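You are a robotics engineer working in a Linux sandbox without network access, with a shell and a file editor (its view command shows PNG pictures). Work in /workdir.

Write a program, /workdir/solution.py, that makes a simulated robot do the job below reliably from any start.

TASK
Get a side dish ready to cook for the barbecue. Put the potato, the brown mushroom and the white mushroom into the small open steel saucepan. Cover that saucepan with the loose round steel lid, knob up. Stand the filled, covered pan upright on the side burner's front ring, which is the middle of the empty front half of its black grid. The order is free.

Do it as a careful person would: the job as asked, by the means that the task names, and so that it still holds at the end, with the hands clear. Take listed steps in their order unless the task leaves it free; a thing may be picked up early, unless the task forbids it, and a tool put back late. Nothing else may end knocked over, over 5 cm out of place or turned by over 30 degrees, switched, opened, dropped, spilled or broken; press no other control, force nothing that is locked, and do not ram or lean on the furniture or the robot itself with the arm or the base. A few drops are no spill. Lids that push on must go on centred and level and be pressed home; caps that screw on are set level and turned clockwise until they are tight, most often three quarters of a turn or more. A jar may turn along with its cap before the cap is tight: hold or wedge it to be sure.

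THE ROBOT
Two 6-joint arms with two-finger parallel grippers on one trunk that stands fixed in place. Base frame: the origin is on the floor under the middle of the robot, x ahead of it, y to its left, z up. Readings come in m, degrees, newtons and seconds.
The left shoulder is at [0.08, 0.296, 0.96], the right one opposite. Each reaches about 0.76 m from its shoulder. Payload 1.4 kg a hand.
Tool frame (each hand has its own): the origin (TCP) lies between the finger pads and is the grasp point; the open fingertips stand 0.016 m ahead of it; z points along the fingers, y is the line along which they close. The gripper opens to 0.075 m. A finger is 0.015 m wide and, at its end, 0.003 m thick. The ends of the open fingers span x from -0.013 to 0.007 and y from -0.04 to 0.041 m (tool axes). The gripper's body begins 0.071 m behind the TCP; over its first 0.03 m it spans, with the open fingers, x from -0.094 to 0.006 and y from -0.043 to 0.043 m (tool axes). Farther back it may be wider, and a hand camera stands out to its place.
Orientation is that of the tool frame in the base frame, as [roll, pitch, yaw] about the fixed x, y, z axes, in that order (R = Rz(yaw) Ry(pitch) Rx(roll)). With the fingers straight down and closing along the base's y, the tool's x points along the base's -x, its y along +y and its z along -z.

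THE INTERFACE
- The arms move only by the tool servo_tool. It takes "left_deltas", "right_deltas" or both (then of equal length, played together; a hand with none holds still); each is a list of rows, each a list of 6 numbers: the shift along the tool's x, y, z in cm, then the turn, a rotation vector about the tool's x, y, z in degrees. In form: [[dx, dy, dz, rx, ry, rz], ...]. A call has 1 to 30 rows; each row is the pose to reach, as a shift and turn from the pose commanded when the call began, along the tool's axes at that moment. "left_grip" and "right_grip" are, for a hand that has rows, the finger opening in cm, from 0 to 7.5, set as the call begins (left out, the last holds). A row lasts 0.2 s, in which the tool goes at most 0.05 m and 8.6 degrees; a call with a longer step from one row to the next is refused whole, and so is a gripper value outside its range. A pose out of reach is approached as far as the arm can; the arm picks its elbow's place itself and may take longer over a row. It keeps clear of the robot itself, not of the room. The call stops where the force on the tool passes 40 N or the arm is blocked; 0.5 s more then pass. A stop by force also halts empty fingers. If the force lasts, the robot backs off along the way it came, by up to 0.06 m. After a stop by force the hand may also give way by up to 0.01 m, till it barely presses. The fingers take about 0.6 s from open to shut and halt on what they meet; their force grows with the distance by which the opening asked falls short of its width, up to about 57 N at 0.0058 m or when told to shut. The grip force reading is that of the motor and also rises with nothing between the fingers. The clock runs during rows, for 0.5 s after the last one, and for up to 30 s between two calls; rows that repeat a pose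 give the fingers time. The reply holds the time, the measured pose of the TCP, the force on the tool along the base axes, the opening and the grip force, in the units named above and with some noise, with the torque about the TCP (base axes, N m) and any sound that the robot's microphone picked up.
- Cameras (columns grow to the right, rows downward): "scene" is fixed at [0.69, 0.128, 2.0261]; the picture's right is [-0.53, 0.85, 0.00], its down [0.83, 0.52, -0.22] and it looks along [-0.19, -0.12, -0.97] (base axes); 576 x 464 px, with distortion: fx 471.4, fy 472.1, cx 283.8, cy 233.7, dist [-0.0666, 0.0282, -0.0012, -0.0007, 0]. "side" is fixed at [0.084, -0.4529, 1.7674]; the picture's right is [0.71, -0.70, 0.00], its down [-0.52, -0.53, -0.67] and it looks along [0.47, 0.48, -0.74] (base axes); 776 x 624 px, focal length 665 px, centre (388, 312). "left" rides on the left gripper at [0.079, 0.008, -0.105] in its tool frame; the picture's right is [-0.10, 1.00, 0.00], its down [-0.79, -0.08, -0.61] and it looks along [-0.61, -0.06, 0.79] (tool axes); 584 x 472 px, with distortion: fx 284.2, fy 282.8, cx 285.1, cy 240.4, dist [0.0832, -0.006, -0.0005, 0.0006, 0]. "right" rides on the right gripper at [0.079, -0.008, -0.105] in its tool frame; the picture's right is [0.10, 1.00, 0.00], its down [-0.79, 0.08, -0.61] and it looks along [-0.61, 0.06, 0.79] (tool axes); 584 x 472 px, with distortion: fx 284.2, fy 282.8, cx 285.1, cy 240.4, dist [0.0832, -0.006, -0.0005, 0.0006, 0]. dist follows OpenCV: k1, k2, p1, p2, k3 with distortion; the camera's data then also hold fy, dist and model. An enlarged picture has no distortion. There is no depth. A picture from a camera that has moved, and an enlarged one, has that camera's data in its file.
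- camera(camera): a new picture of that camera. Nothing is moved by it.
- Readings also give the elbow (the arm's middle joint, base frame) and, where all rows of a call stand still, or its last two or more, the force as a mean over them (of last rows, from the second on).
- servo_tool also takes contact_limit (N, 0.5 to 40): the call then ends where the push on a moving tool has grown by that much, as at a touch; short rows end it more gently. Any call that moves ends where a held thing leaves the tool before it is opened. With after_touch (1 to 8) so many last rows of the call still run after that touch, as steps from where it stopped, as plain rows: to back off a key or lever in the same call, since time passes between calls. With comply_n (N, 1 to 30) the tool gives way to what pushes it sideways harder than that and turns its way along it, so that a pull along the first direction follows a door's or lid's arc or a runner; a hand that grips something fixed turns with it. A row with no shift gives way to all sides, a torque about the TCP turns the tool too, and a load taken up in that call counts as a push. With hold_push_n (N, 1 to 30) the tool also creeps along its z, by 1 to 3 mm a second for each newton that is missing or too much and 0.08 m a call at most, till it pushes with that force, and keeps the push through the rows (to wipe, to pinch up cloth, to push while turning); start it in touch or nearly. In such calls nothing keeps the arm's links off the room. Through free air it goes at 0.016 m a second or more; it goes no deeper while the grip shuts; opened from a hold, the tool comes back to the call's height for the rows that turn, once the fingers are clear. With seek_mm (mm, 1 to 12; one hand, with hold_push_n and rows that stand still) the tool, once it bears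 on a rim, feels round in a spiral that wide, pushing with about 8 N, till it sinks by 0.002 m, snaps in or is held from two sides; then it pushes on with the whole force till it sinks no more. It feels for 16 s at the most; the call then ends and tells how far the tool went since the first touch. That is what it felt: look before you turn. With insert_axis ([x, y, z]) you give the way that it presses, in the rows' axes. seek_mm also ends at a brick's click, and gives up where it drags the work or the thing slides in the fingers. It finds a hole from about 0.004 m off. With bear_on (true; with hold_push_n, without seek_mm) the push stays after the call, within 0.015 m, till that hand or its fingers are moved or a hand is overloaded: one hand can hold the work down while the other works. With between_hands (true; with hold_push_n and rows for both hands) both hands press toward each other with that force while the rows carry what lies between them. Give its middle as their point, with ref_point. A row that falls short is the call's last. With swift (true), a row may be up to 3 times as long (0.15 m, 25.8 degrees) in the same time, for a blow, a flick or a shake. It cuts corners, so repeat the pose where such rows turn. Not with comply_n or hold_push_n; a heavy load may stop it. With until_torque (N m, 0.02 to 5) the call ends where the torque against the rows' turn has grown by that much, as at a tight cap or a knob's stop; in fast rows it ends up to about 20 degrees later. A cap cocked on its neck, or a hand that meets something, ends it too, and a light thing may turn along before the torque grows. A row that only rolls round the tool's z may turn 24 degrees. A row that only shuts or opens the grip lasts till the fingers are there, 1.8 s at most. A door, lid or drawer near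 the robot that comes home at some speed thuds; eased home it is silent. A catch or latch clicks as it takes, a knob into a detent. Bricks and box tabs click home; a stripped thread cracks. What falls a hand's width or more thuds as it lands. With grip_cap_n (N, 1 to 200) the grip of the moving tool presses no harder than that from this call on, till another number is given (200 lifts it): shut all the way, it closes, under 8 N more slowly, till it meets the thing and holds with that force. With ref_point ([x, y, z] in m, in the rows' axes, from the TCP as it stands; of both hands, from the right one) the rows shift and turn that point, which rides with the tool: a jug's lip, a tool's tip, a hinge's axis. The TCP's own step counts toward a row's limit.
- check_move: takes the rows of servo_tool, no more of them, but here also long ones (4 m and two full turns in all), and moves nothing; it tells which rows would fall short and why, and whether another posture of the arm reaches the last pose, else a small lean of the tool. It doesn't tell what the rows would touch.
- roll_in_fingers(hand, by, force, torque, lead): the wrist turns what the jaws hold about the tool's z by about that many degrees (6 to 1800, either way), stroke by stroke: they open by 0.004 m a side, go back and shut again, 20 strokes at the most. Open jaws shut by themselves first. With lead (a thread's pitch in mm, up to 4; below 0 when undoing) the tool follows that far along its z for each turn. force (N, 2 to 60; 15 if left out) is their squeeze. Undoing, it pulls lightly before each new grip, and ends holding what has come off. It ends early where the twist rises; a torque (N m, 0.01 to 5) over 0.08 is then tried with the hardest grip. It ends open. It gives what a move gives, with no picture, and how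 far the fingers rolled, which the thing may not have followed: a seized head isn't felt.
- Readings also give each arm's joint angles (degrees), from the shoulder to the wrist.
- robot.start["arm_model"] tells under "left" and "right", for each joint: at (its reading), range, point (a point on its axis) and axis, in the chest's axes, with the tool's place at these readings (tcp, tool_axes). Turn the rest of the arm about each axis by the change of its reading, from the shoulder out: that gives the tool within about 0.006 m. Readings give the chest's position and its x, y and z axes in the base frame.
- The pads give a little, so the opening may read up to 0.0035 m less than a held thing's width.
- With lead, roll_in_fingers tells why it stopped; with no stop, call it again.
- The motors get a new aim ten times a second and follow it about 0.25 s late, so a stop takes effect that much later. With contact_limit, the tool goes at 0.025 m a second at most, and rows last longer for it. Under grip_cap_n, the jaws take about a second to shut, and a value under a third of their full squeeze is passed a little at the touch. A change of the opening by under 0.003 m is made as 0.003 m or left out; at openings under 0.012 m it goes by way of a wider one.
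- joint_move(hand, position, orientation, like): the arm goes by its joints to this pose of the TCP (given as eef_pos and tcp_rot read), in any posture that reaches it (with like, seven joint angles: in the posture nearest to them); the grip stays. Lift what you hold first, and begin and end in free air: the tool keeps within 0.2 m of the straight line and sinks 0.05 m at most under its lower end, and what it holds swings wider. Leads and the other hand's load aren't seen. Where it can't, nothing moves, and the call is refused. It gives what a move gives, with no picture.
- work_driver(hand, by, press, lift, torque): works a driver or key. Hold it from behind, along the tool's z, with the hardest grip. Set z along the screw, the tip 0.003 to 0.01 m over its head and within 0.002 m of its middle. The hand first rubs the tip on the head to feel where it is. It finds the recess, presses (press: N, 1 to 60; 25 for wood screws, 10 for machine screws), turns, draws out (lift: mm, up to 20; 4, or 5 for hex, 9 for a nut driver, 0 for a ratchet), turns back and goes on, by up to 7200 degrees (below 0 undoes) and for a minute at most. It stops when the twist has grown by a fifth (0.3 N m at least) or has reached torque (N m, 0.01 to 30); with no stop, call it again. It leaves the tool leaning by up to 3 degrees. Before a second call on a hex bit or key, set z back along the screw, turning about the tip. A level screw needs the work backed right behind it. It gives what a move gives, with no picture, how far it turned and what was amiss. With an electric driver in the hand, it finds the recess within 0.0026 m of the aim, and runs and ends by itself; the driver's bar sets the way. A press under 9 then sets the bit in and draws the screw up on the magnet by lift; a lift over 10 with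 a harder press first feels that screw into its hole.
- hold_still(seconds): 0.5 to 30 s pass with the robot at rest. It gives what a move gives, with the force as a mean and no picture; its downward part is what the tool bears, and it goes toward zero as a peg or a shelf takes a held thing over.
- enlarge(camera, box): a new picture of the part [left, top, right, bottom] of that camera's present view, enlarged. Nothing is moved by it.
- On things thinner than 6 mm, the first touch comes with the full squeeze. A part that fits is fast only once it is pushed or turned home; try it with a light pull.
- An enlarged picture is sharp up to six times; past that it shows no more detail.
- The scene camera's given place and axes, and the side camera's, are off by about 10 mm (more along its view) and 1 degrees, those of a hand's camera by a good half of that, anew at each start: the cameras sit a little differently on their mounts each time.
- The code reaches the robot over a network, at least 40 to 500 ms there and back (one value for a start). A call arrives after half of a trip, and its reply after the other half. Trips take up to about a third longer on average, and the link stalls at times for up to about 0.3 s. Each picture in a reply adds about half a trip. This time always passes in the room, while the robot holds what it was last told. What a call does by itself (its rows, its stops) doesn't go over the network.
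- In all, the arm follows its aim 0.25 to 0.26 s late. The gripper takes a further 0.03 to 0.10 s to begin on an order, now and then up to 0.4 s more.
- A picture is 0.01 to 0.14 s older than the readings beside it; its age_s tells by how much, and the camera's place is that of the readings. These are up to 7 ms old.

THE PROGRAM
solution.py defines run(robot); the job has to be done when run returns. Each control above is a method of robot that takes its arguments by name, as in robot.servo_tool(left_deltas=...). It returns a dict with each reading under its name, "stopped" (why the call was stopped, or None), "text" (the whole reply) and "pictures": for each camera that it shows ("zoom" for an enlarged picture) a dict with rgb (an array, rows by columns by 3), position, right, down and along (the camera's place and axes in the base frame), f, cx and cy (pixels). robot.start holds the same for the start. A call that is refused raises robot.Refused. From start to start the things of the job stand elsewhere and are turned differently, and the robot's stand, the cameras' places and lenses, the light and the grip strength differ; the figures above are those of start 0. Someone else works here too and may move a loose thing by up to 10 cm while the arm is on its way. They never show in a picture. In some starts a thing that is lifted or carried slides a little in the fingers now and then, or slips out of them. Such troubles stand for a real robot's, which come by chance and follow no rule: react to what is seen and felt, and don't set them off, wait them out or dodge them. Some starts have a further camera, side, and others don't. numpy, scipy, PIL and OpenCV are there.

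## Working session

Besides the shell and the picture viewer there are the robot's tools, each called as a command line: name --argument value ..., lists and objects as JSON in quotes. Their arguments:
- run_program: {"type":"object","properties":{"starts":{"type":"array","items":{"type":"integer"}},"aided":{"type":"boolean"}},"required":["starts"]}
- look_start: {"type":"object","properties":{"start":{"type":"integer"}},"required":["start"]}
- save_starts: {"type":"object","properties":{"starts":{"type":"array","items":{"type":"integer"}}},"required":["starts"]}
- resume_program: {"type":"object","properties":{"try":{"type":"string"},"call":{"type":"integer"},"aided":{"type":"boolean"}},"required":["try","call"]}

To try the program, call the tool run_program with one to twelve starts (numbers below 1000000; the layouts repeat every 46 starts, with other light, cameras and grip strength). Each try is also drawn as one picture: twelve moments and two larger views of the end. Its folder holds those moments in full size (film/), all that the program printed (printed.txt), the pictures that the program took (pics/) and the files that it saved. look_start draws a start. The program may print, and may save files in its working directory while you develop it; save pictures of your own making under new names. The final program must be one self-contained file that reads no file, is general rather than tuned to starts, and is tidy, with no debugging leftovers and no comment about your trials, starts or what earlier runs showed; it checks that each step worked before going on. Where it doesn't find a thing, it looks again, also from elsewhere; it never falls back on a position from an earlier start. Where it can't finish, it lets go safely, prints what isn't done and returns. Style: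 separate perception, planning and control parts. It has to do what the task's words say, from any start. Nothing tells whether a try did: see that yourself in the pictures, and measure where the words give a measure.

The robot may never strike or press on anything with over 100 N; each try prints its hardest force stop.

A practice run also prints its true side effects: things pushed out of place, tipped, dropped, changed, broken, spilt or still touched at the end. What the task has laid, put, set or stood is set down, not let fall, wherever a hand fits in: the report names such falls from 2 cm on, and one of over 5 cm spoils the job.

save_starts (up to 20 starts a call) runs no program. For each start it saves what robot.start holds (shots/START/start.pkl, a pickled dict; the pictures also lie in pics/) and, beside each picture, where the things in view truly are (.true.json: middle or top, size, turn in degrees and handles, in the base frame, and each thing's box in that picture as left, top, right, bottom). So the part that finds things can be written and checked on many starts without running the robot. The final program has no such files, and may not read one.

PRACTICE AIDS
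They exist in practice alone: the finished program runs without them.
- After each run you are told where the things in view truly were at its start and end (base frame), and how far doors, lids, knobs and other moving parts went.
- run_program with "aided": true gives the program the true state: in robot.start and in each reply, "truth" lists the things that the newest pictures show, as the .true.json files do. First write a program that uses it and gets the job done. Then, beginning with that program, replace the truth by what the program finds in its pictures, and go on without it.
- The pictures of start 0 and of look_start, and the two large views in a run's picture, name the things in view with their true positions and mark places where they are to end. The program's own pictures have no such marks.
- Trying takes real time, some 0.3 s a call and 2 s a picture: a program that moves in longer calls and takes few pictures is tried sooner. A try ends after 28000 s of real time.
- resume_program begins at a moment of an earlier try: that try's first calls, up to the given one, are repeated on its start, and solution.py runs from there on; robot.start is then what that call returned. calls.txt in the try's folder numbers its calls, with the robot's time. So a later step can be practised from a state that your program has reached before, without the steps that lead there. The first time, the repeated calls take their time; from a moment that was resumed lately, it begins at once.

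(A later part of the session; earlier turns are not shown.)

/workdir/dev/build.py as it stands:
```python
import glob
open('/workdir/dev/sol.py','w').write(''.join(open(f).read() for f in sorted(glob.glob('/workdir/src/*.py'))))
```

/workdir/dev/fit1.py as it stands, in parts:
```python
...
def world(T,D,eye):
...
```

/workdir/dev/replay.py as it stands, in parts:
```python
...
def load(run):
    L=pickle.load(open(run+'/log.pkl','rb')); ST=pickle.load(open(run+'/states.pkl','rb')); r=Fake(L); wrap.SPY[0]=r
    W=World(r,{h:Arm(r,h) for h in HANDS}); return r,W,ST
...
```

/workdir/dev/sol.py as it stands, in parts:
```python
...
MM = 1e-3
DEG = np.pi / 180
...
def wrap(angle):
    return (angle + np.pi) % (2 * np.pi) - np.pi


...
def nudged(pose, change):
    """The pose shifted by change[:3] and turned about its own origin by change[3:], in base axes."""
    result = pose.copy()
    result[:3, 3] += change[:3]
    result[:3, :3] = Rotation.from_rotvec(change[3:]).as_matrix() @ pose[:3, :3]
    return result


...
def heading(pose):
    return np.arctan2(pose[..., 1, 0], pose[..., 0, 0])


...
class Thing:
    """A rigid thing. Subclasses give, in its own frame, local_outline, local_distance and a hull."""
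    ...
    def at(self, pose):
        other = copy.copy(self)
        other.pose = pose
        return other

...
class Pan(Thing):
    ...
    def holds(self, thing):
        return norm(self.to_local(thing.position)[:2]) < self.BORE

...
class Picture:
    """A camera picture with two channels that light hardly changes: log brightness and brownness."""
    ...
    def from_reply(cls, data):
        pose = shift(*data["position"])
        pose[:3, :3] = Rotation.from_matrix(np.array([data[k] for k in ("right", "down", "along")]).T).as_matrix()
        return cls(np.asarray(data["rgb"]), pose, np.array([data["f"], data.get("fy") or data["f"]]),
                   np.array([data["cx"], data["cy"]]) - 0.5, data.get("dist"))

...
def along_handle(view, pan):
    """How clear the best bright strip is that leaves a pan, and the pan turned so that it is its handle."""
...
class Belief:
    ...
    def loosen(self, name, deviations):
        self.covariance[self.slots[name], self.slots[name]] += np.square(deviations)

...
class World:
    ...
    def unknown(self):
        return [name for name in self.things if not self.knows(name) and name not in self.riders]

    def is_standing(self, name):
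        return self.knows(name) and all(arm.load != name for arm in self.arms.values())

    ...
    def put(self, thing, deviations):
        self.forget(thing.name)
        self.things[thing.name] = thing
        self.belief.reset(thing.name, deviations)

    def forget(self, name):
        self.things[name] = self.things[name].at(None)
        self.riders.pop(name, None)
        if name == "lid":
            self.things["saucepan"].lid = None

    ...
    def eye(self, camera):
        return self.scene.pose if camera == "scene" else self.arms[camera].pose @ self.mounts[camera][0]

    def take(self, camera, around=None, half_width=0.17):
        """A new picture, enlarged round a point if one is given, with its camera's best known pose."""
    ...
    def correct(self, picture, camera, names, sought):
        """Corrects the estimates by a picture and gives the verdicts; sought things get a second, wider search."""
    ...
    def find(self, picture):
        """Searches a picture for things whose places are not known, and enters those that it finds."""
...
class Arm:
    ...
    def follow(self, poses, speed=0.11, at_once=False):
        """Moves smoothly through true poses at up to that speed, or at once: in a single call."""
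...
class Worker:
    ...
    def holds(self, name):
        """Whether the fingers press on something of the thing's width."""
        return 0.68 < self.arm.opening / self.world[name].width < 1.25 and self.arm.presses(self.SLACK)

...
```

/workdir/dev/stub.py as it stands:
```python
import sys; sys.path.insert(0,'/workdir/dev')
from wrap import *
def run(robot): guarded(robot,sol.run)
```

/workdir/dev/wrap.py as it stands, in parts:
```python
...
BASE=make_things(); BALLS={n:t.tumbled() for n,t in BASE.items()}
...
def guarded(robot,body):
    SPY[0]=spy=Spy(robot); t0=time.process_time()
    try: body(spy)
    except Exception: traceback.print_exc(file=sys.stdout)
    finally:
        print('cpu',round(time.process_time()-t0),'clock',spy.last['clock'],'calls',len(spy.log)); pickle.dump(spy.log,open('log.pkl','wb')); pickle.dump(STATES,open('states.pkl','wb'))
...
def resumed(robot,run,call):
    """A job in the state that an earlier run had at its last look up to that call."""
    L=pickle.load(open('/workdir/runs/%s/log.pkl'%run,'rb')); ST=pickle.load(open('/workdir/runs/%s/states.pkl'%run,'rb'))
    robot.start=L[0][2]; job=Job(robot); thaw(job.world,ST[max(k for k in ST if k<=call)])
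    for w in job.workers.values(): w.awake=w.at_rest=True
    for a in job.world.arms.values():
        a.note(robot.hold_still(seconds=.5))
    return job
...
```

```bash
cd /workdir && cat > /tmp/a.py <<'E'
import sys,pickle,glob; sys.path.insert(0,'/workdir/dev')
from wrap import *
for d in sorted(glob.glob('/workdir/runs/049*')):
    ST=pickle.load(open(d+'/states.pkl','rb')); L=pickle.load(open(d+'/log.pkl','rb')); out=[]
    for c,S in sorted(ST.items()):
        if L[c][0]=='camera' and L[c][1]['camera']=='scene':
            pic=Picture.from_reply(L[c][2]['pictures']['scene']); nxt=ST.get(c+1)
            if nxt is None or nxt['things']['saucepan'] is None: continue
            pic.pose=nxt['scene']; pan=BASE['saucepan'].at(nxt['things']['saucepan'])
            t0=time.time(); m,t=along_handle(pic,pan); out.append('%d:%.2f/%.0f'%(c,m,wrap(heading(t.pose)-heading(pan.pose))/DEG))
    print(d[-12:],' '.join(out),round(time.time()-t0,2))
E
python3 /tmp/a.py; awk '$1>=236' runs/049_start1/dbg.txt | grep -E "SURVEY|PLAN|Trouble|^239|^240" | cut -c1-200
```

```text
s/049_start1 7:0.30/-1 47:0.30/-0 94:0.30/1 150:0.30/1 196:0.30/0 239:0.28/30 300:0.29/1 356:0.27/-0 396:0.30/6 0.04
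/049_start22 9:0.26/0 49:0.25/1 99:0.25/1 151:0.27/1 175:0.27/1 220:0.25/1 255:0.30/-4 0.05
/049_start23 9:0.30/0 53:0.30/-1 94:0.30/1 143:0.30/-0 195:0.30/-0 219:0.30/-1 267:0.30/1 309:0.30/0 0.03
/049_start35 9:0.30/0 55:0.30/-0 108:0.30/-0 151:0.30/0 174:0.30/0 222:0.30/0 260:0.09/-1 0.04
239   look s G78/118(0,0,0) S16/126(0,0,0) ABSENT ['S']
239   look s G66/160(0,0,0) 
239   look s S60/126(-7,50,2) 
240   look s G78/100(0,0,0) S13/25(0,0,0) L80/86(0,0,0) ABSENT ['S']
240   look s G74/105(0,0,0) L80/86(0,1,0) 
240   look s S39/54(0,0,0) ABSENT ['S']
240 SURVEY est  pan 774,234,956 y163 | L -4,6,86 | P 13,8,29 | B -17,-26,55 | W -28,18,51 | ring 11,-48,-8
240 SURVEY true pan 778,246,948 y-165 | M 14,-36,24 top58 t48 | M -41,8,24 top64 t46 | P 10,23,31 top67 t13 | L -3,-3,106 top125 t0 | ring 5,-59,0
240 PLAN l L OnPan 3
240   row 7,90,-1 -4,-3 [ 0.55 -0.25  0.04  0.46  0.01  0.05]
301 SURVEY est  pan 776,242,948 y-161 | L -8,-4,99 | P 8,13,29 | B 5,-33,54 | W -31,-3,53 | ring 9,-56,0
301 SURVEY true pan 776,245,948 y-161 | M 17,-33,24 top58 t48 | M -42,6,24 top64 t46 | P 8,25,31 top67 t13 | L -2,-3,106 top125 t0 | ring 7,-58,0
301 PLAN l L OnPan 0
357 SURVEY est  pan 761,240,953 y-160 | L 0,1,91 | P 9,13,29 | B 7,-33,54 | W -29,-3,54 | ring 24,-55,-4
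357 SURVEY true pan 776,245,948 y-161 | M 16,-35,24 top58 t48 | M -42,5,24 top64 t46 | P 8,24,31 top67 t13 | L -10,-1,107 top131 t3 | ring 7,-58,0
357 PLAN l S OnRing 4
397 SURVEY est  pan 777,188,949 y-166 | L 0,5,91 | P 9,12,29 | B 2,-33,54 | W -31,0,53 | ring 7,-4,-1
397 SURVEY true pan 791,196,948 y-166 | M -11,-27,24 top61 t45 | M -41,9,24 top64 t46 | P 10,24,31 top67 t13 | L -9,0,107 top131 t3 | ring -8,-9,0
```

```bash
cd /workdir && cat > dev/ed.py <<'E'
def sub(f,a,b,n=1):
    f='/workdir/src/'+{'a':'a_geometry','b':'b_shapes','c':'c_vision','d':'d_world','e':'e_planning','f':'f_control','g':'g_job'}[f]+'.py'
    s=open(f).read(); assert s.count(a)==n,(f,a,s.count(a))
    open(f,'w').write(s.replace(a,b))
E
PYTHONPATH=dev python3 - <<'E'
from ed import sub
sub('a','''def spread(across''','''def slipped(grip, change):
    """A thing's pose in a hand, turned about the point between the fingers and shifted."""
    return nudged(np.eye(4), change) @ grip


def spread(across''')
sub('d','tools[holders[name]] @ nudged(self.arms','tools[holders[name]] @ slipped(self.arms')
sub('d','arm.grip = nudged(arm.grip, changes[arm.load])','arm.grip = slipped(arm.grip, changes[arm.load])')
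sub('d','''                self.belief.loosen(name, spread(10, 3, 3, 10))
''','''                self.belief.loosen(name, spread(10, 3, 3, 10) if self.is_standing(name) else 5 * self[name].creep)
''')
sub('d','''        return self.correct(self.take(camera, spot if camera == "scene" else None), camera, names, [name]).get(name)
''','''        sought = [name] + [arm.load for arm in self.arms.values()]
        return self.correct(self.take(camera, spot if camera == "scene" else None), camera, names, sought).get(name)
''')
sub('d','''                    self.forget(name)
        if self.unknown():
            self.find(picture)
            if not''','''                    self.forget(name)
            if self.is_standing("saucepan"):
                merit, pan = along_handle(picture, self["saucepan"])
                if merit > 0.15 and abs(wrap(heading(pan.pose) - heading(self["saucepan"].pose))) > 7 * DEG:
                    self.forget("saucepan")
        if self.unknown():
            self.find(picture)
            if not''')
sub('d','''        if "lid" in self.riders:
            self.put(self["lid"], spread(3, 1, 1, 3))
        covered = self.is_standing("lid") and self["saucepan"].holds(self["lid"])
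''','''        laid_on = self.is_standing("lid") and self["saucepan"].holds(self["lid"])
        covered = laid_on or "lid" in self.riders
''')
sub('d','elif covered and self["saucepan"].is_closed_by','elif laid_on and self["saucepan"].is_closed_by')
sub('b','''    weight, weight_point = 9.6, np.array([10, 0, 50]) * MM
''','''    weight, weight_point, creep = 9.6, np.array([10, 0, 50]) * MM, Thing.creep * [1, 1, 1, 1, 2, 1]
''')
sub('g','''        self.way_out = None
        arm.follow(np.vstack(''','''        self.way_out = None
        self.world.belief.loosen(thing.name, 1.5 * thing.creep)
        arm.follow(np.vstack(''')
E
python3 dev/build.py; cat > solution.py <<'E'
import sys; sys.path.insert(0,'/workdir/dev')
from wrap import *
def run(robot): guarded(robot,lambda r:resumed(r,'049_start1',196).run())
E
```

```text
(no output)
```

resume_program --try "049_start1" --call 196 --aided true

```text
start 1: the program ran to its end; ended at 558 s after 51 calls; force stops 0; side effects: none; picture: runs/053_start1/film.png
truly, at the start (base frame, m): mushroom middle [0.578, 0.038, 0.942], turned -90.0 degrees; small saucepan middle [0.453, -0.022, 0.986], turned 148.0 degrees; mushroom middle [0.646, -0.005, 0.942], turned -90.0 degrees; potato middle [0.464, -0.236, 0.946], turned 5.0 degrees; small saucepan lid middle [0.529, -0.397, 0.939], turned -68.0 degrees; front ring top [0.783, 0.187, 0.948], turned -122.0 degrees; side burner igniter button middle [0.651, 0.299, 0.828], slid to -0.0 (shut 0.0, open 0.005); rear ring knob middle [0.606, 0.253, 0.766], turned to 0.0 degrees (shut 0.0, open 180.0)
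truly, at the end (base frame, m): mushroom middle [0.774, 0.148, 0.972], turned -52.0 degrees; small saucepan middle [0.693, 0.188, 1.014], turned 180.0 degrees; mushroom middle [0.744, 0.187, 0.972], turned -76.0 degrees; potato middle [0.796, 0.201, 0.978], turned 124.0 degrees; small saucepan lid middle [0.782, 0.187, 1.054], turned -37.0 degrees; front ring top [0.783, 0.187, 0.948], turned -122.0 degrees
truly, parts that move: side burner igniter button slides from 0 (shut) to 5 (open) mm: -0 at the start, -0 to -0 on the way, -0 at the end; rear ring knob turns from 0 (shut) to 180 (open) degrees: 0 at the start, 0 to 0 on the way, 0 at the end; front ring knob turns from 0 (shut) to 180 (open) degrees: 0 at the start, 0 to 0 on the way, 0 at the end; side burner drip tray slides from 0 (shut) to 360 (open) mm: 0 at the start, 0 to 0 on the way, 0 at the end
4 PLAN l S OnRing 7
51 Done: the filled and covered saucepan stands on the front ring.
cpu 24 clock 556.1 calls 52
```

```bash
cd /workdir && cp dev/stub.py solution.py && grep -E "look s|settle" runs/053_start1/dbg.txt | tail -22 | cut -c1-120
```

```text
3   look s G92/160(0,0,0) S83/40(1,0,0) L79/85(-1,1,0) 
4   look s G62/7(0,0,0) S81/27(1,1,0) L85/85(0,0,0) 
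8   look s G65/7(0,0,0) S84/112(-1,2,0) 
11   settle 1,-2,-2,-1,1,0 -> 0,-1,0,0,-1,0
13   look s S85/113(0,0,0) 
16   settle -3,1,6,0,-1,0 -> -1,1,-1,0,0,0
21   settle 1,-2,-5,1,0,1 -> 0,0,-2,0,1,0
24   settle -1,1,-3,0,1,0 -> 0,0,-1,0,0,0
28   look s G79/96(0,0,0) S95/90(-3,-4,-7) 
31   settle 2,4,-5,0,2,1 -> 1,0,1,0,0,0
32   look s G80/99(0,0,0) S95/91(0,0,0) 
36   settle 1,-2,0,0,0,0 -> 0,-1,1,0,0,0
37   look s G81/96(0,0,0) S93/89(0,4,0) 
41   settle 0,-1,4,0,-1,0 -> -2,0,5,0,0,0
42   look s G79/92(0,0,0) S93/90(-1,0,-1) 
50   look s G87/121(0,0,0) S75/125(4,0,0) 
51   look s G75/104(0,0,0) S85/109(1,0,1) 
```

run_program --starts '[2,6,11,13,25,26,32,34]' --aided true

```text
start 2: the program ran to its end; ended at 566 s after 248 calls; force stops 0; side effects: none; picture: runs/054_start2/film.png
truly, at the start (base frame, m): mushroom middle [0.488, 0.118, 0.942], turned -45.0 degrees; small saucepan middle [0.441, -0.013, 0.986], turned -167.0 degrees; mushroom middle [0.566, 0.136, 0.942], turned -45.0 degrees; potato middle [0.557, -0.134, 0.946], turned -45.0 degrees; small saucepan lid middle [0.667, -0.237, 0.939], turned -138.0 degrees; front ring top [0.528, 0.368, 0.948], turned -77.0 degrees; side burner igniter button middle [0.355, 0.353, 0.828], slid to -0.0 (shut 0.0, open 0.005); rear ring knob middle [0.355, 0.289, 0.766], turned to 0.0 degrees (shut 0.0, open 180.0); front ring knob middle [0.327, 0.41, 0.761], turned to 0.0 degrees (shut 0.0, open 180.0); side burner drip tray middle [0.533, 0.379, 0.65], slid to 0.0 (shut 0.0, open 0.36); pan support middle [0.696, 0.417, 0.911], turned -77.0 degrees
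truly, at the end (base frame, m): mushroom middle [0.539, 0.336, 0.972], turned -38.0 degrees; small saucepan middle [0.439, 0.337, 1.014], turned -158.0 degrees; mushroom middle [0.487, 0.355, 0.988], turned -33.0 degrees; potato middle [0.52, 0.393, 0.978], turned -21.0 degrees; small saucepan lid middle [0.527, 0.372, 1.054], turned -126.0 degrees; front ring top [0.528, 0.368, 0.948], turned -77.0 degrees; side burner igniter button middle [0.355, 0.353, 0.828], slid to -0.0 (shut 0.0, open 0.005); rear ring knob middle [0.355, 0.289, 0.766], turned to 0.0 degrees (shut 0.0, open 180.0); front ring knob middle [0.327, 0.41, 0.761], turned to 0.0 degrees (shut 0.0, open 180.0)
truly, parts that move: side burner igniter button slides from 0 (shut) to 5 (open) mm: -0 at the start, -0 to -0 on the way, -0 at the end; rear ring knob turns from 0 (shut) to 180 (open) degrees: 0 at the start, 0 to 0 on the way, 0 at the end; front ring knob turns from 0 (shut) to 180 (open) degrees: 0 at the start, 0 to 0 on the way, 0 at the end; side burner drip tray slides from 0 (shut) to 360 (open) mm: 0 at the start, 0 to 0 on the way, 0 at the end
12 PLAN l P PotatoIntoPan 4
57 PLAN l B MushroomIntoPan 3
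107 PLAN l W MushroomIntoPan 7
131 STOP stopped in row 1 (left hand): the held thing left the tool; the commanded pose is now the measured one
161 PLAN r L OnPan 1
210 PLAN l S OnRing 0
248 Done: the filled and covered saucepan stands on the front ring.
cpu 160 clock 564.1 calls 249

start 6: the program ran to its end; ended at 491 s after 241 calls; force stops 0; side effects: none; picture: runs/054_start6/film.png
truly, at the start (base frame, m): mushroom middle [0.453, 0.082, 0.942], turned -45.0 degrees; small saucepan middle [0.406, -0.049, 0.986], turned -167.0 degrees; mushroom middle [0.531, 0.1, 0.942], turned -45.0 degrees; potato middle [0.612, -0.161, 0.946], turned -120.0 degrees; small saucepan lid middle [0.68, -0.33, 0.939], turned 132.0 degrees; front ring top [0.493, 0.333, 0.948], turned -77.0 degrees; side burner igniter button middle [0.319, 0.318, 0.828], slid to -0.0 (shut 0.0, open 0.005); front ring knob middle [0.292, 0.375, 0.761], turned to 0.0 degrees (shut 0.0, open 180.0); rear ring knob middle [0.32, 0.254, 0.766], turned to 0.0 degrees (shut 0.0, open 180.0); pan support middle [0.661, 0.382, 0.911], turned -77.0 degrees
truly, at the end (base frame, m): mushroom middle [0.486, 0.377, 0.973], turned 79.0 degrees; small saucepan middle [0.403, 0.313, 1.014], turned -164.0 degrees; mushroom middle [0.451, 0.345, 0.973], turned -77.0 degrees; potato middle [0.514, 0.332, 0.979], turned -127.0 degrees; small saucepan lid middle [0.492, 0.34, 1.054], turned 136.0 degrees; front ring top [0.493, 0.333, 0.948], turned -77.0 degrees; rear ring knob middle [0.32, 0.254, 0.766], turned to 0.0 degrees (shut 0.0, open 180.0); front ring knob middle [0.292, 0.375, 0.761], turned to 0.0 degrees (shut 0.0, open 180.0); pan support middle [0.661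, 0.382, 0.911], turned -77.0 degrees
truly, parts that move: side burner igniter button slides from 0 (shut) to 5 (open) mm: -0 at the start, -0 to -0 on the way, -0 at the end; front ring knob turns from 0 (shut) to 180 (open) degrees: 0 at the start, 0 to 0 on the way, 0 at the end; rear ring knob turns from 0 (shut) to 180 (open) degrees: 0 at the start, 0 to 0 on the way, 0 at the end; side burner drip tray slides from 0 (shut) to 360 (open) mm: 0 at the start, 0 to 0 on the way, 0 at the end
11 PLAN r P PotatoIntoPan 2
50 PLAN r B MushroomIntoPan 5
105 PLAN r W MushroomIntoPan 8
158 PLAN r L OnPan 1
204 PLAN l S OnRing 0
241 Done: the filled and covered saucepan stands on the front ring.
cpu 185 clock 490.8 calls 242

start 11: the program ran to its end; ended at 551 s after 269 calls; force stops 0; side effects: none; picture: runs/054_start11/film.png
truly, at the start (base frame, m): mushroom middle [0.559, 0.047, 0.942], turned -45.0 degrees; small saucepan middle [0.512, -0.084, 0.986], turned -167.0 degrees; mushroom middle [0.637, 0.065, 0.942], turned -45.0 degrees; potato middle [0.627, -0.204, 0.946], turned -45.0 degrees; small saucepan lid middle [0.714, -0.348, 0.939], turned 50.0 degrees; front ring top [0.599, 0.297, 0.948], turned -77.0 degrees; side burner igniter button middle [0.425, 0.283, 0.828], slid to -0.0 (shut 0.0, open 0.005); front ring knob middle [0.398, 0.34, 0.761], turned to 0.0 degrees (shut 0.0, open 180.0); rear ring knob middle [0.426, 0.219, 0.766], turned to 0.0 degrees (shut 0.0, open 180.0); side burner drip tray middle [0.604, 0.309, 0.65], slid to 0.0 (shut 0.0, open 0.36); right igniter button middle [0.204, 0.703, 0.822], slid to -0.0 (shut 0.0, open 0.005)
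truly, at the end (base frame, m): mushroom middle [0.559, 0.312, 0.972], turned 37.0 degrees; small saucepan middle [0.513, 0.267, 1.014], turned -157.0 degrees; mushroom middle [0.592, 0.339, 0.977], turned 69.0 degrees; potato middle [0.622, 0.291, 0.978], turned 60.0 degrees; small saucepan lid middle [0.596, 0.3, 1.054], turned 58.0 degrees; front ring top [0.599, 0.297, 0.948], turned -77.0 degrees; front ring knob middle [0.398, 0.34, 0.761], turned to 0.0 degrees (shut 0.0, open 180.0); rear ring knob middle [0.426, 0.219, 0.766], turned to 0.0 degrees (shut 0.0, open 180.0)
truly, parts that move: side burner igniter button slides from 0 (shut) to 5 (open) mm: -0 at the start, -0 to -0 on the way, -0 at the end; front ring knob turns from 0 (shut) to 180 (open) degrees: 0 at the start, 0 to 0 on the way, 0 at the end; rear ring knob turns from 0 (shut) to 180 (open) degrees: 0 at the start, 0 to 0 on the way, 0 at the end; side burner drip tray slides from 0 (shut) to 360 (open) mm: 0 at the start, 0 to 0 on the way, 0 at the end; right igniter button slides from 0 (shut) to 5 (open) mm: -0 at the start, -0 to -0 on the way, -0 at the end
12 PLAN r P PotatoIntoPan 10
53 PLAN r P PotatoIntoPan 5
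96 PLAN r B MushroomIntoPan 7
150 PLAN l W MushroomIntoPan 14
177 Trouble: the white mushroom has slipped out.
185 PLAN r L OnPan 1
229 PLAN l S OnRing 1
269 Done: the filled and covered saucepan stands on the front ring.
cpu 237 clock 550.9 calls 270

start 13: the program ran to its end; ended at 623 s after 286 calls; force stops 0; side effects: none; picture: runs/054_start13/film.png
truly, at the start (base frame, m): mushroom middle [0.488, 0.047, 0.942], turned -45.0 degrees; small saucepan middle [0.441, -0.084, 0.986], turned -167.0 degrees; mushroom middle [0.566, 0.065, 0.942], turned -45.0 degrees; potato middle [0.557, -0.204, 0.946], turned -45.0 degrees; small saucepan lid middle [0.764, -0.327, 0.939], turned 176.0 degrees; front ring top [0.528, 0.297, 0.948], turned -77.0 degrees; side burner igniter button middle [0.355, 0.283, 0.828], slid to -0.0 (shut 0.0, open 0.005); rear ring knob middle [0.355, 0.219, 0.766], turned to 0.0 degrees (shut 0.0, open 180.0); front ring knob middle [0.327, 0.34, 0.761], turned to 0.0 degrees (shut 0.0, open 180.0); side burner drip tray middle [0.533, 0.309, 0.65], slid to 0.0 (shut 0.0, open 0.36); pan support middle [0.696, 0.346, 0.911], turned -77.0 degrees
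truly, at the end (base frame, m): mushroom middle [0.542, 0.333, 0.972], turned 44.0 degrees; small saucepan middle [0.562, 0.208, 1.014], turned -72.0 degrees; mushroom middle [0.574, 0.298, 0.973], turned 53.0 degrees; potato middle [0.515, 0.288, 0.978], turned 124.0 degrees; small saucepan lid middle [0.531, 0.298, 1.054], turned -90.0 degrees; front ring top [0.528, 0.297, 0.948], turned -77.0 degrees; side burner igniter button middle [0.355, 0.283, 0.828], slid to -0.0 (shut 0.0, open 0.005); front ring knob middle [0.327, 0.34, 0.761], turned to 0.0 degrees (shut 0.0, open 180.0); rear ring knob middle [0.355, 0.219, 0.766], turned to 0.0 degrees (shut 0.0, open 180.0)
truly, parts that move: side burner igniter button slides from 0 (shut) to 5 (open) mm: -0 at the start, -0 to -0 on the way, -0 at the end; rear ring knob turns from 0 (shut) to 180 (open) degrees: 0 at the start, 0 to 0 on the way, 0 at the end; front ring knob turns from 0 (shut) to 180 (open) degrees: 0 at the start, 0 to 0 on the way, 0 at the end; side burner drip tray slides from 0 (shut) to 360 (open) mm: 0 at the start, 0 to 0 on the way, 0 at the end
12 PLAN r P PotatoIntoPan 3
49 PLAN l B MushroomIntoPan 4
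96 PLAN r W MushroomIntoPan 9
147 PLAN r L OnPan 16
147 SLIDE 12,72,-90,0 0.1
164 Trouble: the fingers did not close on the lid.
172 PLAN r L OnPan 22
172 SLIDE -36,72,90,1 0.1
197 PLAN r L OnPan 1
250 PLAN l S OnRing 1
286 Done: the filled and covered saucepan stands on the front ring.
cpu 185 clock 621.7 calls 287

start 25: the program ran to its end; ended at 561 s after 291 calls; force stops 0; side effects: none; picture: runs/054_start25/film.png
truly, at the start (base frame, m): mushroom middle [0.524, 0.082, 0.942], turned -45.0 degrees; small saucepan middle [0.477, -0.049, 0.986], turned -167.0 degrees; mushroom middle [0.602, 0.1, 0.942], turned -45.0 degrees; potato middle [0.688, -0.153, 0.946], turned 116.0 degrees; small saucepan lid middle [0.768, -0.317, 0.939], turned -173.0 degrees; front ring top [0.563, 0.333, 0.948], turned -77.0 degrees; side burner igniter button middle [0.39, 0.318, 0.828], slid to -0.0 (shut 0.0, open 0.005); rear ring knob middle [0.39, 0.254, 0.766], turned to 0.0 degrees (shut 0.0, open 180.0); front ring knob middle [0.362, 0.375, 0.761], turned to 0.0 degrees (shut 0.0, open 180.0); side burner drip tray middle [0.568, 0.344, 0.65], slid to 0.0 (shut 0.0, open 0.36); pan support middle [0.732, 0.382, 0.911], turned -77.0 degrees
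truly, at the end (base frame, m): mushroom middle [0.536, 0.31, 0.973], turned 126.0 degrees; small saucepan middle [0.596, 0.249, 1.014], turned -69.0 degrees; mushroom middle [0.592, 0.305, 0.992], turned 63.0 degrees; potato middle [0.56, 0.355, 0.978], turned 150.0 degrees; small saucepan lid middle [0.563, 0.334, 1.054], turned -79.0 degrees; front ring top [0.563, 0.333, 0.948], turned -77.0 degrees; side burner igniter button middle [0.39, 0.318, 0.828], slid to -0.0 (shut 0.0, open 0.005); rear ring knob middle [0.39, 0.254, 0.766], turned to 0.0 degrees (shut 0.0, open 180.0); front ring knob middle [0.362, 0.375, 0.761], turned to 0.0 degrees (shut 0.0, open 180.0)
truly, parts that move: side burner igniter button slides from 0 (shut) to 5 (open) mm: -0 at the start, -0 to -0 on the way, -0 at the end; rear ring knob turns from 0 (shut) to 180 (open) degrees: 0 at the start, 0 to 0 on the way, 0 at the end; front ring knob turns from 0 (shut) to 180 (open) degrees: 0 at the start, 0 to 0 on the way, 0 at the end; side burner drip tray slides from 0 (shut) to 360 (open) mm: 0 at the start, 0 to 0 on the way, 0 at the end
12 PLAN r P PotatoIntoPan 9
63 PLAN r B MushroomIntoPan 6
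92 STOP stopped in row 1 (right hand): the held thing left the tool; the commanded pose is now the measured one
126 PLAN l W MushroomIntoPan 10
180 PLAN r L OnPan 34
180 SLIDE -17,72,-90,1 0.1
202 PLAN r L OnPan 1
247 REACH 1, 1.17]
right hand out of reach, approached as far as the arm can: row 1 (row 1: the arm can't take that pose from this posture; short by 0.0 m and 4
253 PLAN l S OnRing 1
291 Done: the filled and covered saucepan stands on the front ring.
cpu 214 clock 560.6 calls 292

start 26: the program ran to its end; ended at 622 s after 310 calls; force stops 1, the hardest at 40 N; side effects: saucepan lid is still touched; picture: runs/054_start26/film.png
truly, at the start (base frame, m): mushroom middle [0.524, 0.224, 0.942], turned -45.0 degrees; small saucepan middle [0.477, 0.093, 0.986], turned -167.0 degrees; mushroom middle [0.602, 0.242, 0.942], turned -45.0 degrees; potato middle [0.592, -0.028, 0.946], turned -45.0 degrees; small saucepan lid middle [0.761, -0.25, 0.939], turned -88.0 degrees; front ring top [0.563, 0.474, 0.948], turned -77.0 degrees; rear ring knob middle [0.39, 0.395, 0.766], turned to 0.0 degrees (shut 0.0, open 180.0); side burner igniter button middle [0.39, 0.46, 0.828], slid to -0.0 (shut 0.0, open 0.005); front ring knob middle [0.362, 0.516, 0.761], turned to 0.0 degrees (shut 0.0, open 180.0); side burner drip tray middle [0.568, 0.485, 0.65], slid to 0.0 (shut 0.0, open 0.36)
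truly, at the end (base frame, m): mushroom middle [0.564, 0.152, 0.944], turned -33.0 degrees; small saucepan middle [0.482, 0.102, 0.986], turned -168.0 degrees; mushroom middle [0.61, 0.133, 0.946], turned 1.0 degrees; potato middle [0.565, 0.094, 0.952], turned -19.0 degrees; small saucepan lid middle [0.574, 0.123, 1.026], turned -35.0 degrees; front ring top [0.563, 0.474, 0.948], turned -77.0 degrees; pan support middle [0.732, 0.523, 0.911], turned -77.0 degrees
truly, parts that move: rear ring knob turns from 0 (shut) to 180 (open) degrees: 0 at the start, 0 to 0 on the way, 0 at the end; side burner igniter button slides from 0 (shut) to 5 (open) mm: -0 at the start, -0 to -0 on the way, -0 at the end; front ring knob turns from 0 (shut) to 180 (open) degrees: 0 at the start, 0 to 0 on the way, 0 at the end; side burner drip tray slides from 0 (shut) to 360 (open) mm: 0 at the start, 0 to 0 on the way, 0 at the end
12 PLAN l P PotatoIntoPan 4
52 PLAN l W MushroomIntoPan 5
99 PLAN l B MushroomIntoPan 6
141 PLAN r L OnPan 4
141 SLIDE 5,73,90,-1 0.1
162 PLAN r L OnPan 2
203 STOP stopped in row 3 (right hand): the arm was blocked; the commanded pose is now the measured one
204 Trouble: the right arm was stopped.
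214 Trouble: the right hand has met something.
235 STOP stopped in row 3 (right hand): the arm was blocked; the commanded pose is now the measured one
236 Trouble: the right arm was stopped.
253 Trouble: the right hand has met something.
258 STOP stopped in row 7 (right hand): the arm was blocked; the commanded pose is now the measured one
259 Trouble: the right arm was stopped.
263 STOP stopped in row 7 (right hand): the arm was blocked; the commanded pose is now the measured one
264 Trouble: the right arm was stopped.
268 STOP stopped in row 6 (right hand): the arm was blocked; the commanded pose is now the measured one
269 Trouble: the right arm was stopped.
273 STOP stopped in row 6 (right hand): the arm was blocked; the commanded pose is now the measured one
274 Trouble: the right arm was stopped.
278 STOP stopped in row 7 (right hand): the arm was blocked; the commanded pose is now the measured one
279 Trouble: the right arm was stopped.
283 STOP stopped in row 7 (right hand): the arm was blocked; the commanded pose is now the measured one
284 Trouble: the right arm was stopped.
288 STOP stopped in row 5 (right hand): the arm was blocked; the commanded pose is now the measured one
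289 Trouble: the right arm was stopped.
293 STOP stopped in row 7 (right hand): the arm was blocked; the commanded pose is now the measured one
294 Trouble: the right arm was stopped.
298 STOP stopped in row 6 (right hand): the arm was blocked; the commanded pose is now the measured one
299 Trouble: the right arm was stopped.
303 STOP stopped in row 7 (right hand): the arm was blocked; the commanded pose is now the measured one
304 Trouble: the right arm was stopped.
306 STOP stopped in row 6 (right hand): the arm was blocked; the commanded pose is now the measured one
309 STOP stopped in row 12 (right hand): the force on the tool passed its limit at 40 N (the readings are from after th
310 Trouble: the right arm was stopped.
310 Not done: the lid is not on the saucepan.
310 Not done: the saucepan is not on the front ring.
cpu 254 clock 621.9 calls 311

start 32: the program ran to its end; ended at 448 s after 230 calls; force stops 0; side effects: none; picture: runs/054_start32/film.png
truly, at the start (base frame, m): mushroom middle [0.578, 0.038, 0.942], turned -90.0 degrees; small saucepan middle [0.453, -0.022, 0.986], turned 148.0 degrees; mushroom middle [0.646, -0.005, 0.942], turned -90.0 degrees; potato middle [0.449, -0.188, 0.946], turned -90.0 degrees; small saucepan lid middle [0.52, -0.366, 0.939], turned 40.0 degrees; front ring top [0.783, 0.187, 0.948], turned -122.0 degrees; side burner igniter button middle [0.651, 0.299, 0.828], slid to -0.0 (shut 0.0, open 0.005); rear ring knob middle [0.606, 0.253, 0.766], turned to 0.0 degrees (shut 0.0, open 180.0)
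truly, at the end (base frame, m): mushroom middle [0.821, 0.185, 0.972], turned -52.0 degrees; small saucepan middle [0.69, 0.182, 1.014], turned -177.0 degrees; mushroom middle [0.79, 0.148, 0.978], turned -156.0 degrees; potato middle [0.771, 0.208, 0.978], turned -126.0 degrees; small saucepan lid middle [0.781, 0.187, 1.054], turned 73.0 degrees; front ring top [0.783, 0.187, 0.948], turned -122.0 degrees
truly, parts that move: side burner igniter button slides from 0 (shut) to 5 (open) mm: -0 at the start, -0 to -0 on the way, -0 at the end; rear ring knob turns from 0 (shut) to 180 (open) degrees: 0 at the start, 0 to 0 on the way, 0 at the end; front ring knob turns from 0 (shut) to 180 (open) degrees: 0 at the start, 0 to 0 on the way, 0 at the end; side burner drip tray slides from 0 (shut) to 360 (open) mm: 0 at the start, 0 to 0 on the way, 0 at the end
10 PLAN r P PotatoIntoPan 2
46 PLAN l B MushroomIntoPan 3
95 PLAN l W MushroomIntoPan 11
143 PLAN r L OnPan 1
187 PLAN l S OnRing 9
230 Done: the filled and covered saucepan stands on the front ring.
cpu 157 clock 447.8 calls 231

start 34: the program ran to its end; ended at 590 s after 297 calls; force stops 0; side effects: none; picture: runs/054_start34/film.png
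truly, at the start (base frame, m): mushroom middle [0.524, 0.224, 0.942], turned -45.0 degrees; small saucepan middle [0.477, 0.093, 0.986], turned -167.0 degrees; mushroom middle [0.602, 0.242, 0.942], turned -45.0 degrees; potato middle [0.66, -0.071, 0.946], turned -95.0 degrees; small saucepan lid middle [0.767, -0.199, 0.939], turned 108.0 degrees; front ring top [0.563, 0.474, 0.948], turned -77.0 degrees; rear ring knob middle [0.39, 0.395, 0.766], turned to 0.0 degrees (shut 0.0, open 180.0); side burner igniter button middle [0.39, 0.46, 0.828], slid to -0.0 (shut 0.0, open 0.005); front ring knob middle [0.362, 0.516, 0.761], turned to 0.0 degrees (shut 0.0, open 180.0); side burner drip tray middle [0.568, 0.485, 0.65], slid to 0.0 (shut 0.0, open 0.36)
truly, at the end (base frame, m): mushroom middle [0.544, 0.516, 0.972], turned -21.0 degrees; small saucepan middle [0.486, 0.426, 1.014], turned -146.0 degrees; mushroom middle [0.522, 0.469, 0.974], turned -25.0 degrees; potato middle [0.586, 0.469, 0.978], turned -115.0 degrees; small saucepan lid middle [0.56, 0.474, 1.054], turned 131.0 degrees; front ring top [0.563, 0.474, 0.948], turned -77.0 degrees; side burner igniter button middle [0.39, 0.46, 0.828], slid to -0.0 (shut 0.0, open 0.005); rear ring knob middle [0.39, 0.395, 0.766], turned to 0.0 degrees (shut 0.0, open 180.0); front ring knob middle [0.362, 0.516, 0.761], turned to 0.0 degrees (shut 0.0, open 180.0)
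truly, parts that move: rear ring knob turns from 0 (shut) to 180 (open) degrees: 0 at the start, 0 to 0 on the way, 0 at the end; side burner igniter button slides from 0 (shut) to 5 (open) mm: -0 at the start, -0 to -0 on the way, -0 at the end; front ring knob turns from 0 (shut) to 180 (open) degrees: 0 at the start, 0 to 0 on the way, 0 at the end; side burner drip tray slides from 0 (shut) to 360 (open) mm: 0 at the start, 0 to 0 on the way, 0 at the end
12 PLAN r P PotatoIntoPan 13
50 PLAN r P PotatoIntoPan 10
94 PLAN l W MushroomIntoPan 6
139 PLAN l B MushroomIntoPan 10
191 PLAN r L OnPan 59
191 SLIDE 7,71,-90,-15 0.6
213 PLAN r L OnPan 1
260 PLAN l S OnRing 0
297 Done: the filled and covered saucepan stands on the front ring.
cpu 240 clock 589.5 calls 298
```

```bash
cd /workdir && awk '$1>=162 && $1<=262' runs/054_start26/dbg.txt | grep -v -E "way |cand" | cut -c1-170 | head -90
```

```text
162   look s G67/8(0,0,0) S63/80(0,-1,0) 
162 SURVEY est  pan 561,126,921 y-164 | L 133,-353,-1 | P 0,-16,29 | B -7,40,48 | W 34,19,46 | ring -10,360,26
162 SURVEY true pan 567,116,920 y-166 | M -6,39,26 top58 t19 | M 35,10,26 top51 t4 | P -9,-27,30 top57 t0 | L 119,-360,19 top39 t0 | ring -4,358,28
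162 PLAN r L OnPan 2
162   row -17,59,4 -2,8 [ 0.88 -0.08  0.03 -5.3   0.    0.08]
163   fingers (np.float64(0.0504),) -> 0.0502
165   look r L89/76(0,1,-5) 
166   look s L83/86(0,-1,-1) 
166   replan 2.3
170   settle 3,2,-2,0,0,0 -> -1,0,0,0,0,0
171   look r L89/66(1,-2,1) 
172   look s L84/73(0,0,0) 
172   replan 2.4
174   settle 0,-4,2,0,0,0 -> 0,-1,2,0,0,0
175   look r L62/57(1,-2,1) 
176   settle 0,0,0,0,0,0 -> 0,0,0,0,0,0
177   look r L64/51(1,-1,0) 
177   settle 1,-1,0,0,0,0 -> 1,-1,0,0,0,0
178   fingers (0, 200.0) -> 0.0273
179   look r L67/38(1,-1,0) 
179   replan 0.7
181   look r S76/31(-2,7,6) L55/36(-1,-2,-1) 
182   look s G69/8(0,0,0) S61/34(1,0,0) L81/57(-6,-4,1) 
182   replan 0.0
185   settle -6,2,15,1,-1,1 -> 0,0,-1,0,0,0
186   look r S80/39(-1,0,-1) L54/35(-1,0,0) 
187   look s G68/8(0,0,0) S84/25(1,0,0) L74/63(1,1,0) 
187   replan 0.1
191   settle 3,0,-19,-1,2,0 -> 0,-1,3,0,0,0
192   look r S59/29(0,-3,-1) L54/36(0,0,-1) 
193   look s G61/7(0,0,0) L91/58(0,1,0) 
193   replan 9.1
194   settle 1,-1,1,0,0,0 -> 1,-1,1,0,0,0
195   look r S23/16(-1,0,-1) L57/37(-1,0,0) 
196   look s G61/7(0,0,0) L92/55(0,0,0) 
196   replan 9.6
200   settle 1,-1,-1,0,0,0 -> -1,-2,3,0,0,0
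201   look r L71/28(0,0,0) 
202   look s G60/7(0,0,0) L97/56(0,0,0) 
203 STOP stopped in row 3 (right hand): the arm was blocked; the commanded pose is now the measured one
204 Trouble: the right arm was stopped.
204 RECOVER
207   look s G81/160(0,0,0) S68/28(0,0,0) L47/54(1,1,0) 
208   look s G66/8(0,0,0) L94/59(3,4,-1) 
208 SURVEY est  pan 563,127,921 y-165 | L 5,5,101 | P 0,-16,29 | B -6,41,48 | W 35,18,46 | ring -11,359,26
208 SURVEY true pan 569,117,920 y-167 | M -7,38,26 top59 t22 | M 35,10,26 top51 t5 | P -10,-27,30 top57 t0 | L 3,5,126 top152 t4 | ring -6,357,28
210   look r S32/13(1,0,0) L63/39(1,0,1) 
211   look s G66/8(0,0,0) S95/32(2,0,0) L86/56(-4,-3,2) 
211   replan 36.6
214 Trouble: the right hand has met something.
214 RECOVER
217   look s G81/160(0,0,0) S74/38(-1,0,0) L71/59(2,0,-1) 
218   look s G60/7(0,0,0) S98/14(0,0,0) L89/59(0,0,-1) 
218 SURVEY est  pan 565,128,921 y-166 | L -1,0,109 | P -1,-16,29 | B -6,40,48 | W 35,18,46 | ring -13,359,26
218 SURVEY true pan 569,117,920 y-167 | M -7,38,26 top59 t22 | M 35,10,26 top51 t5 | P -10,-27,30 top57 t0 | L -4,-1,127 top149 t1 | ring -6,357,28
221   look r S24/20(0,0,0) L54/37(0,0,0) ABSENT ['S']
221   look r L53/37(-1,0,1) 
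221   look r S72/27(-9,-8,-1) 
222   look s G60/7(0,0,0) S72/16(0,0,-1) L92/58(0,-4,0) 
222   replan 0.0
225   settle -2,0,13,0,-1,0 -> 0,0,-1,0,0,0
226   look r S76/29(-1,6,5) L59/36(-2,0,1) 
227   look s G61/7(0,0,0) S31/23(0,0,0) L89/60(0,0,0) ABSENT ['S']
227   look s G61/7(0,0,0) L89/60(-2,3,0) 
227   look s S95/34(8,6,0) 
227   replan 0.7
229   settle 3,0,-15,-1,1,0 -> 2,0,0,0,0,0
230   look r S62/24(0,-1,-1) L46/36(-1,-1,0) 
231   look s G61/7(0,0,0) L95/58(-1,0,0) 
231   replan 22.6
235 STOP stopped in row 3 (right hand): the arm was blocked; the commanded pose is now the measured one
236 Trouble: the right arm was stopped.
236 RECOVER
239   look s G81/160(0,0,0) S71/27(0,0,0) L88/57(0,3,-3) 
240   look s G61/7(0,0,0) L74/59(2,1,-6) 
240 SURVEY est  pan 566,129,918 y-166 | L 3,3,105 | P -2,-17,30 | B -6,40,49 | W 34,17,48 | ring -14,358,28
240 SURVEY true pan 569,118,920 y-167 | M -7,37,26 top60 t23 | M 35,10,26 top51 t5 | P -10,-28,30 top57 t0 | L -1,2,107 top127 t1 | ring -6,356,28
242   look r S45/17(0,3,1) L60/37(-1,1,2) 
243   look s G72/8(0,0,0) S78/42(1,0,0) L84/24(0,-4,1) 
243   replan 8.9
247   settle 2,5,48,5,-5,0 -> 1,-1,-59,-5,6,0
248   look r L72/36(0,0,-1) 
249   look s G62/7(0,0,0) S94/34(1,1,1) L77/61(-2,1,5) 
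249   replan 39.8
253 Trouble: the right hand has met something.
253 RECOVER
256   look s G81/160(0,0,0) S54/56(2,1,0) L78/28(-1,1,0) 
257   look s G69/8(0,0,0) S61/30(2,3,0) L91/31(2,1,1) 
257 SURVEY est  pan 572,136,920 y-165 | L -9,-6,81 | P -4,-20,29 | B -9,36,49 | W 31,14,48 | ring -20,352,27
257 SURVEY true pan 569,118,920 y-167 | M -10,30,24 top64 t44 | M 36,11,26 top48 t0 | P -10,-27,30 top57 t0 | L -1,2,106 top125 t0 | ring -6,356,28
```

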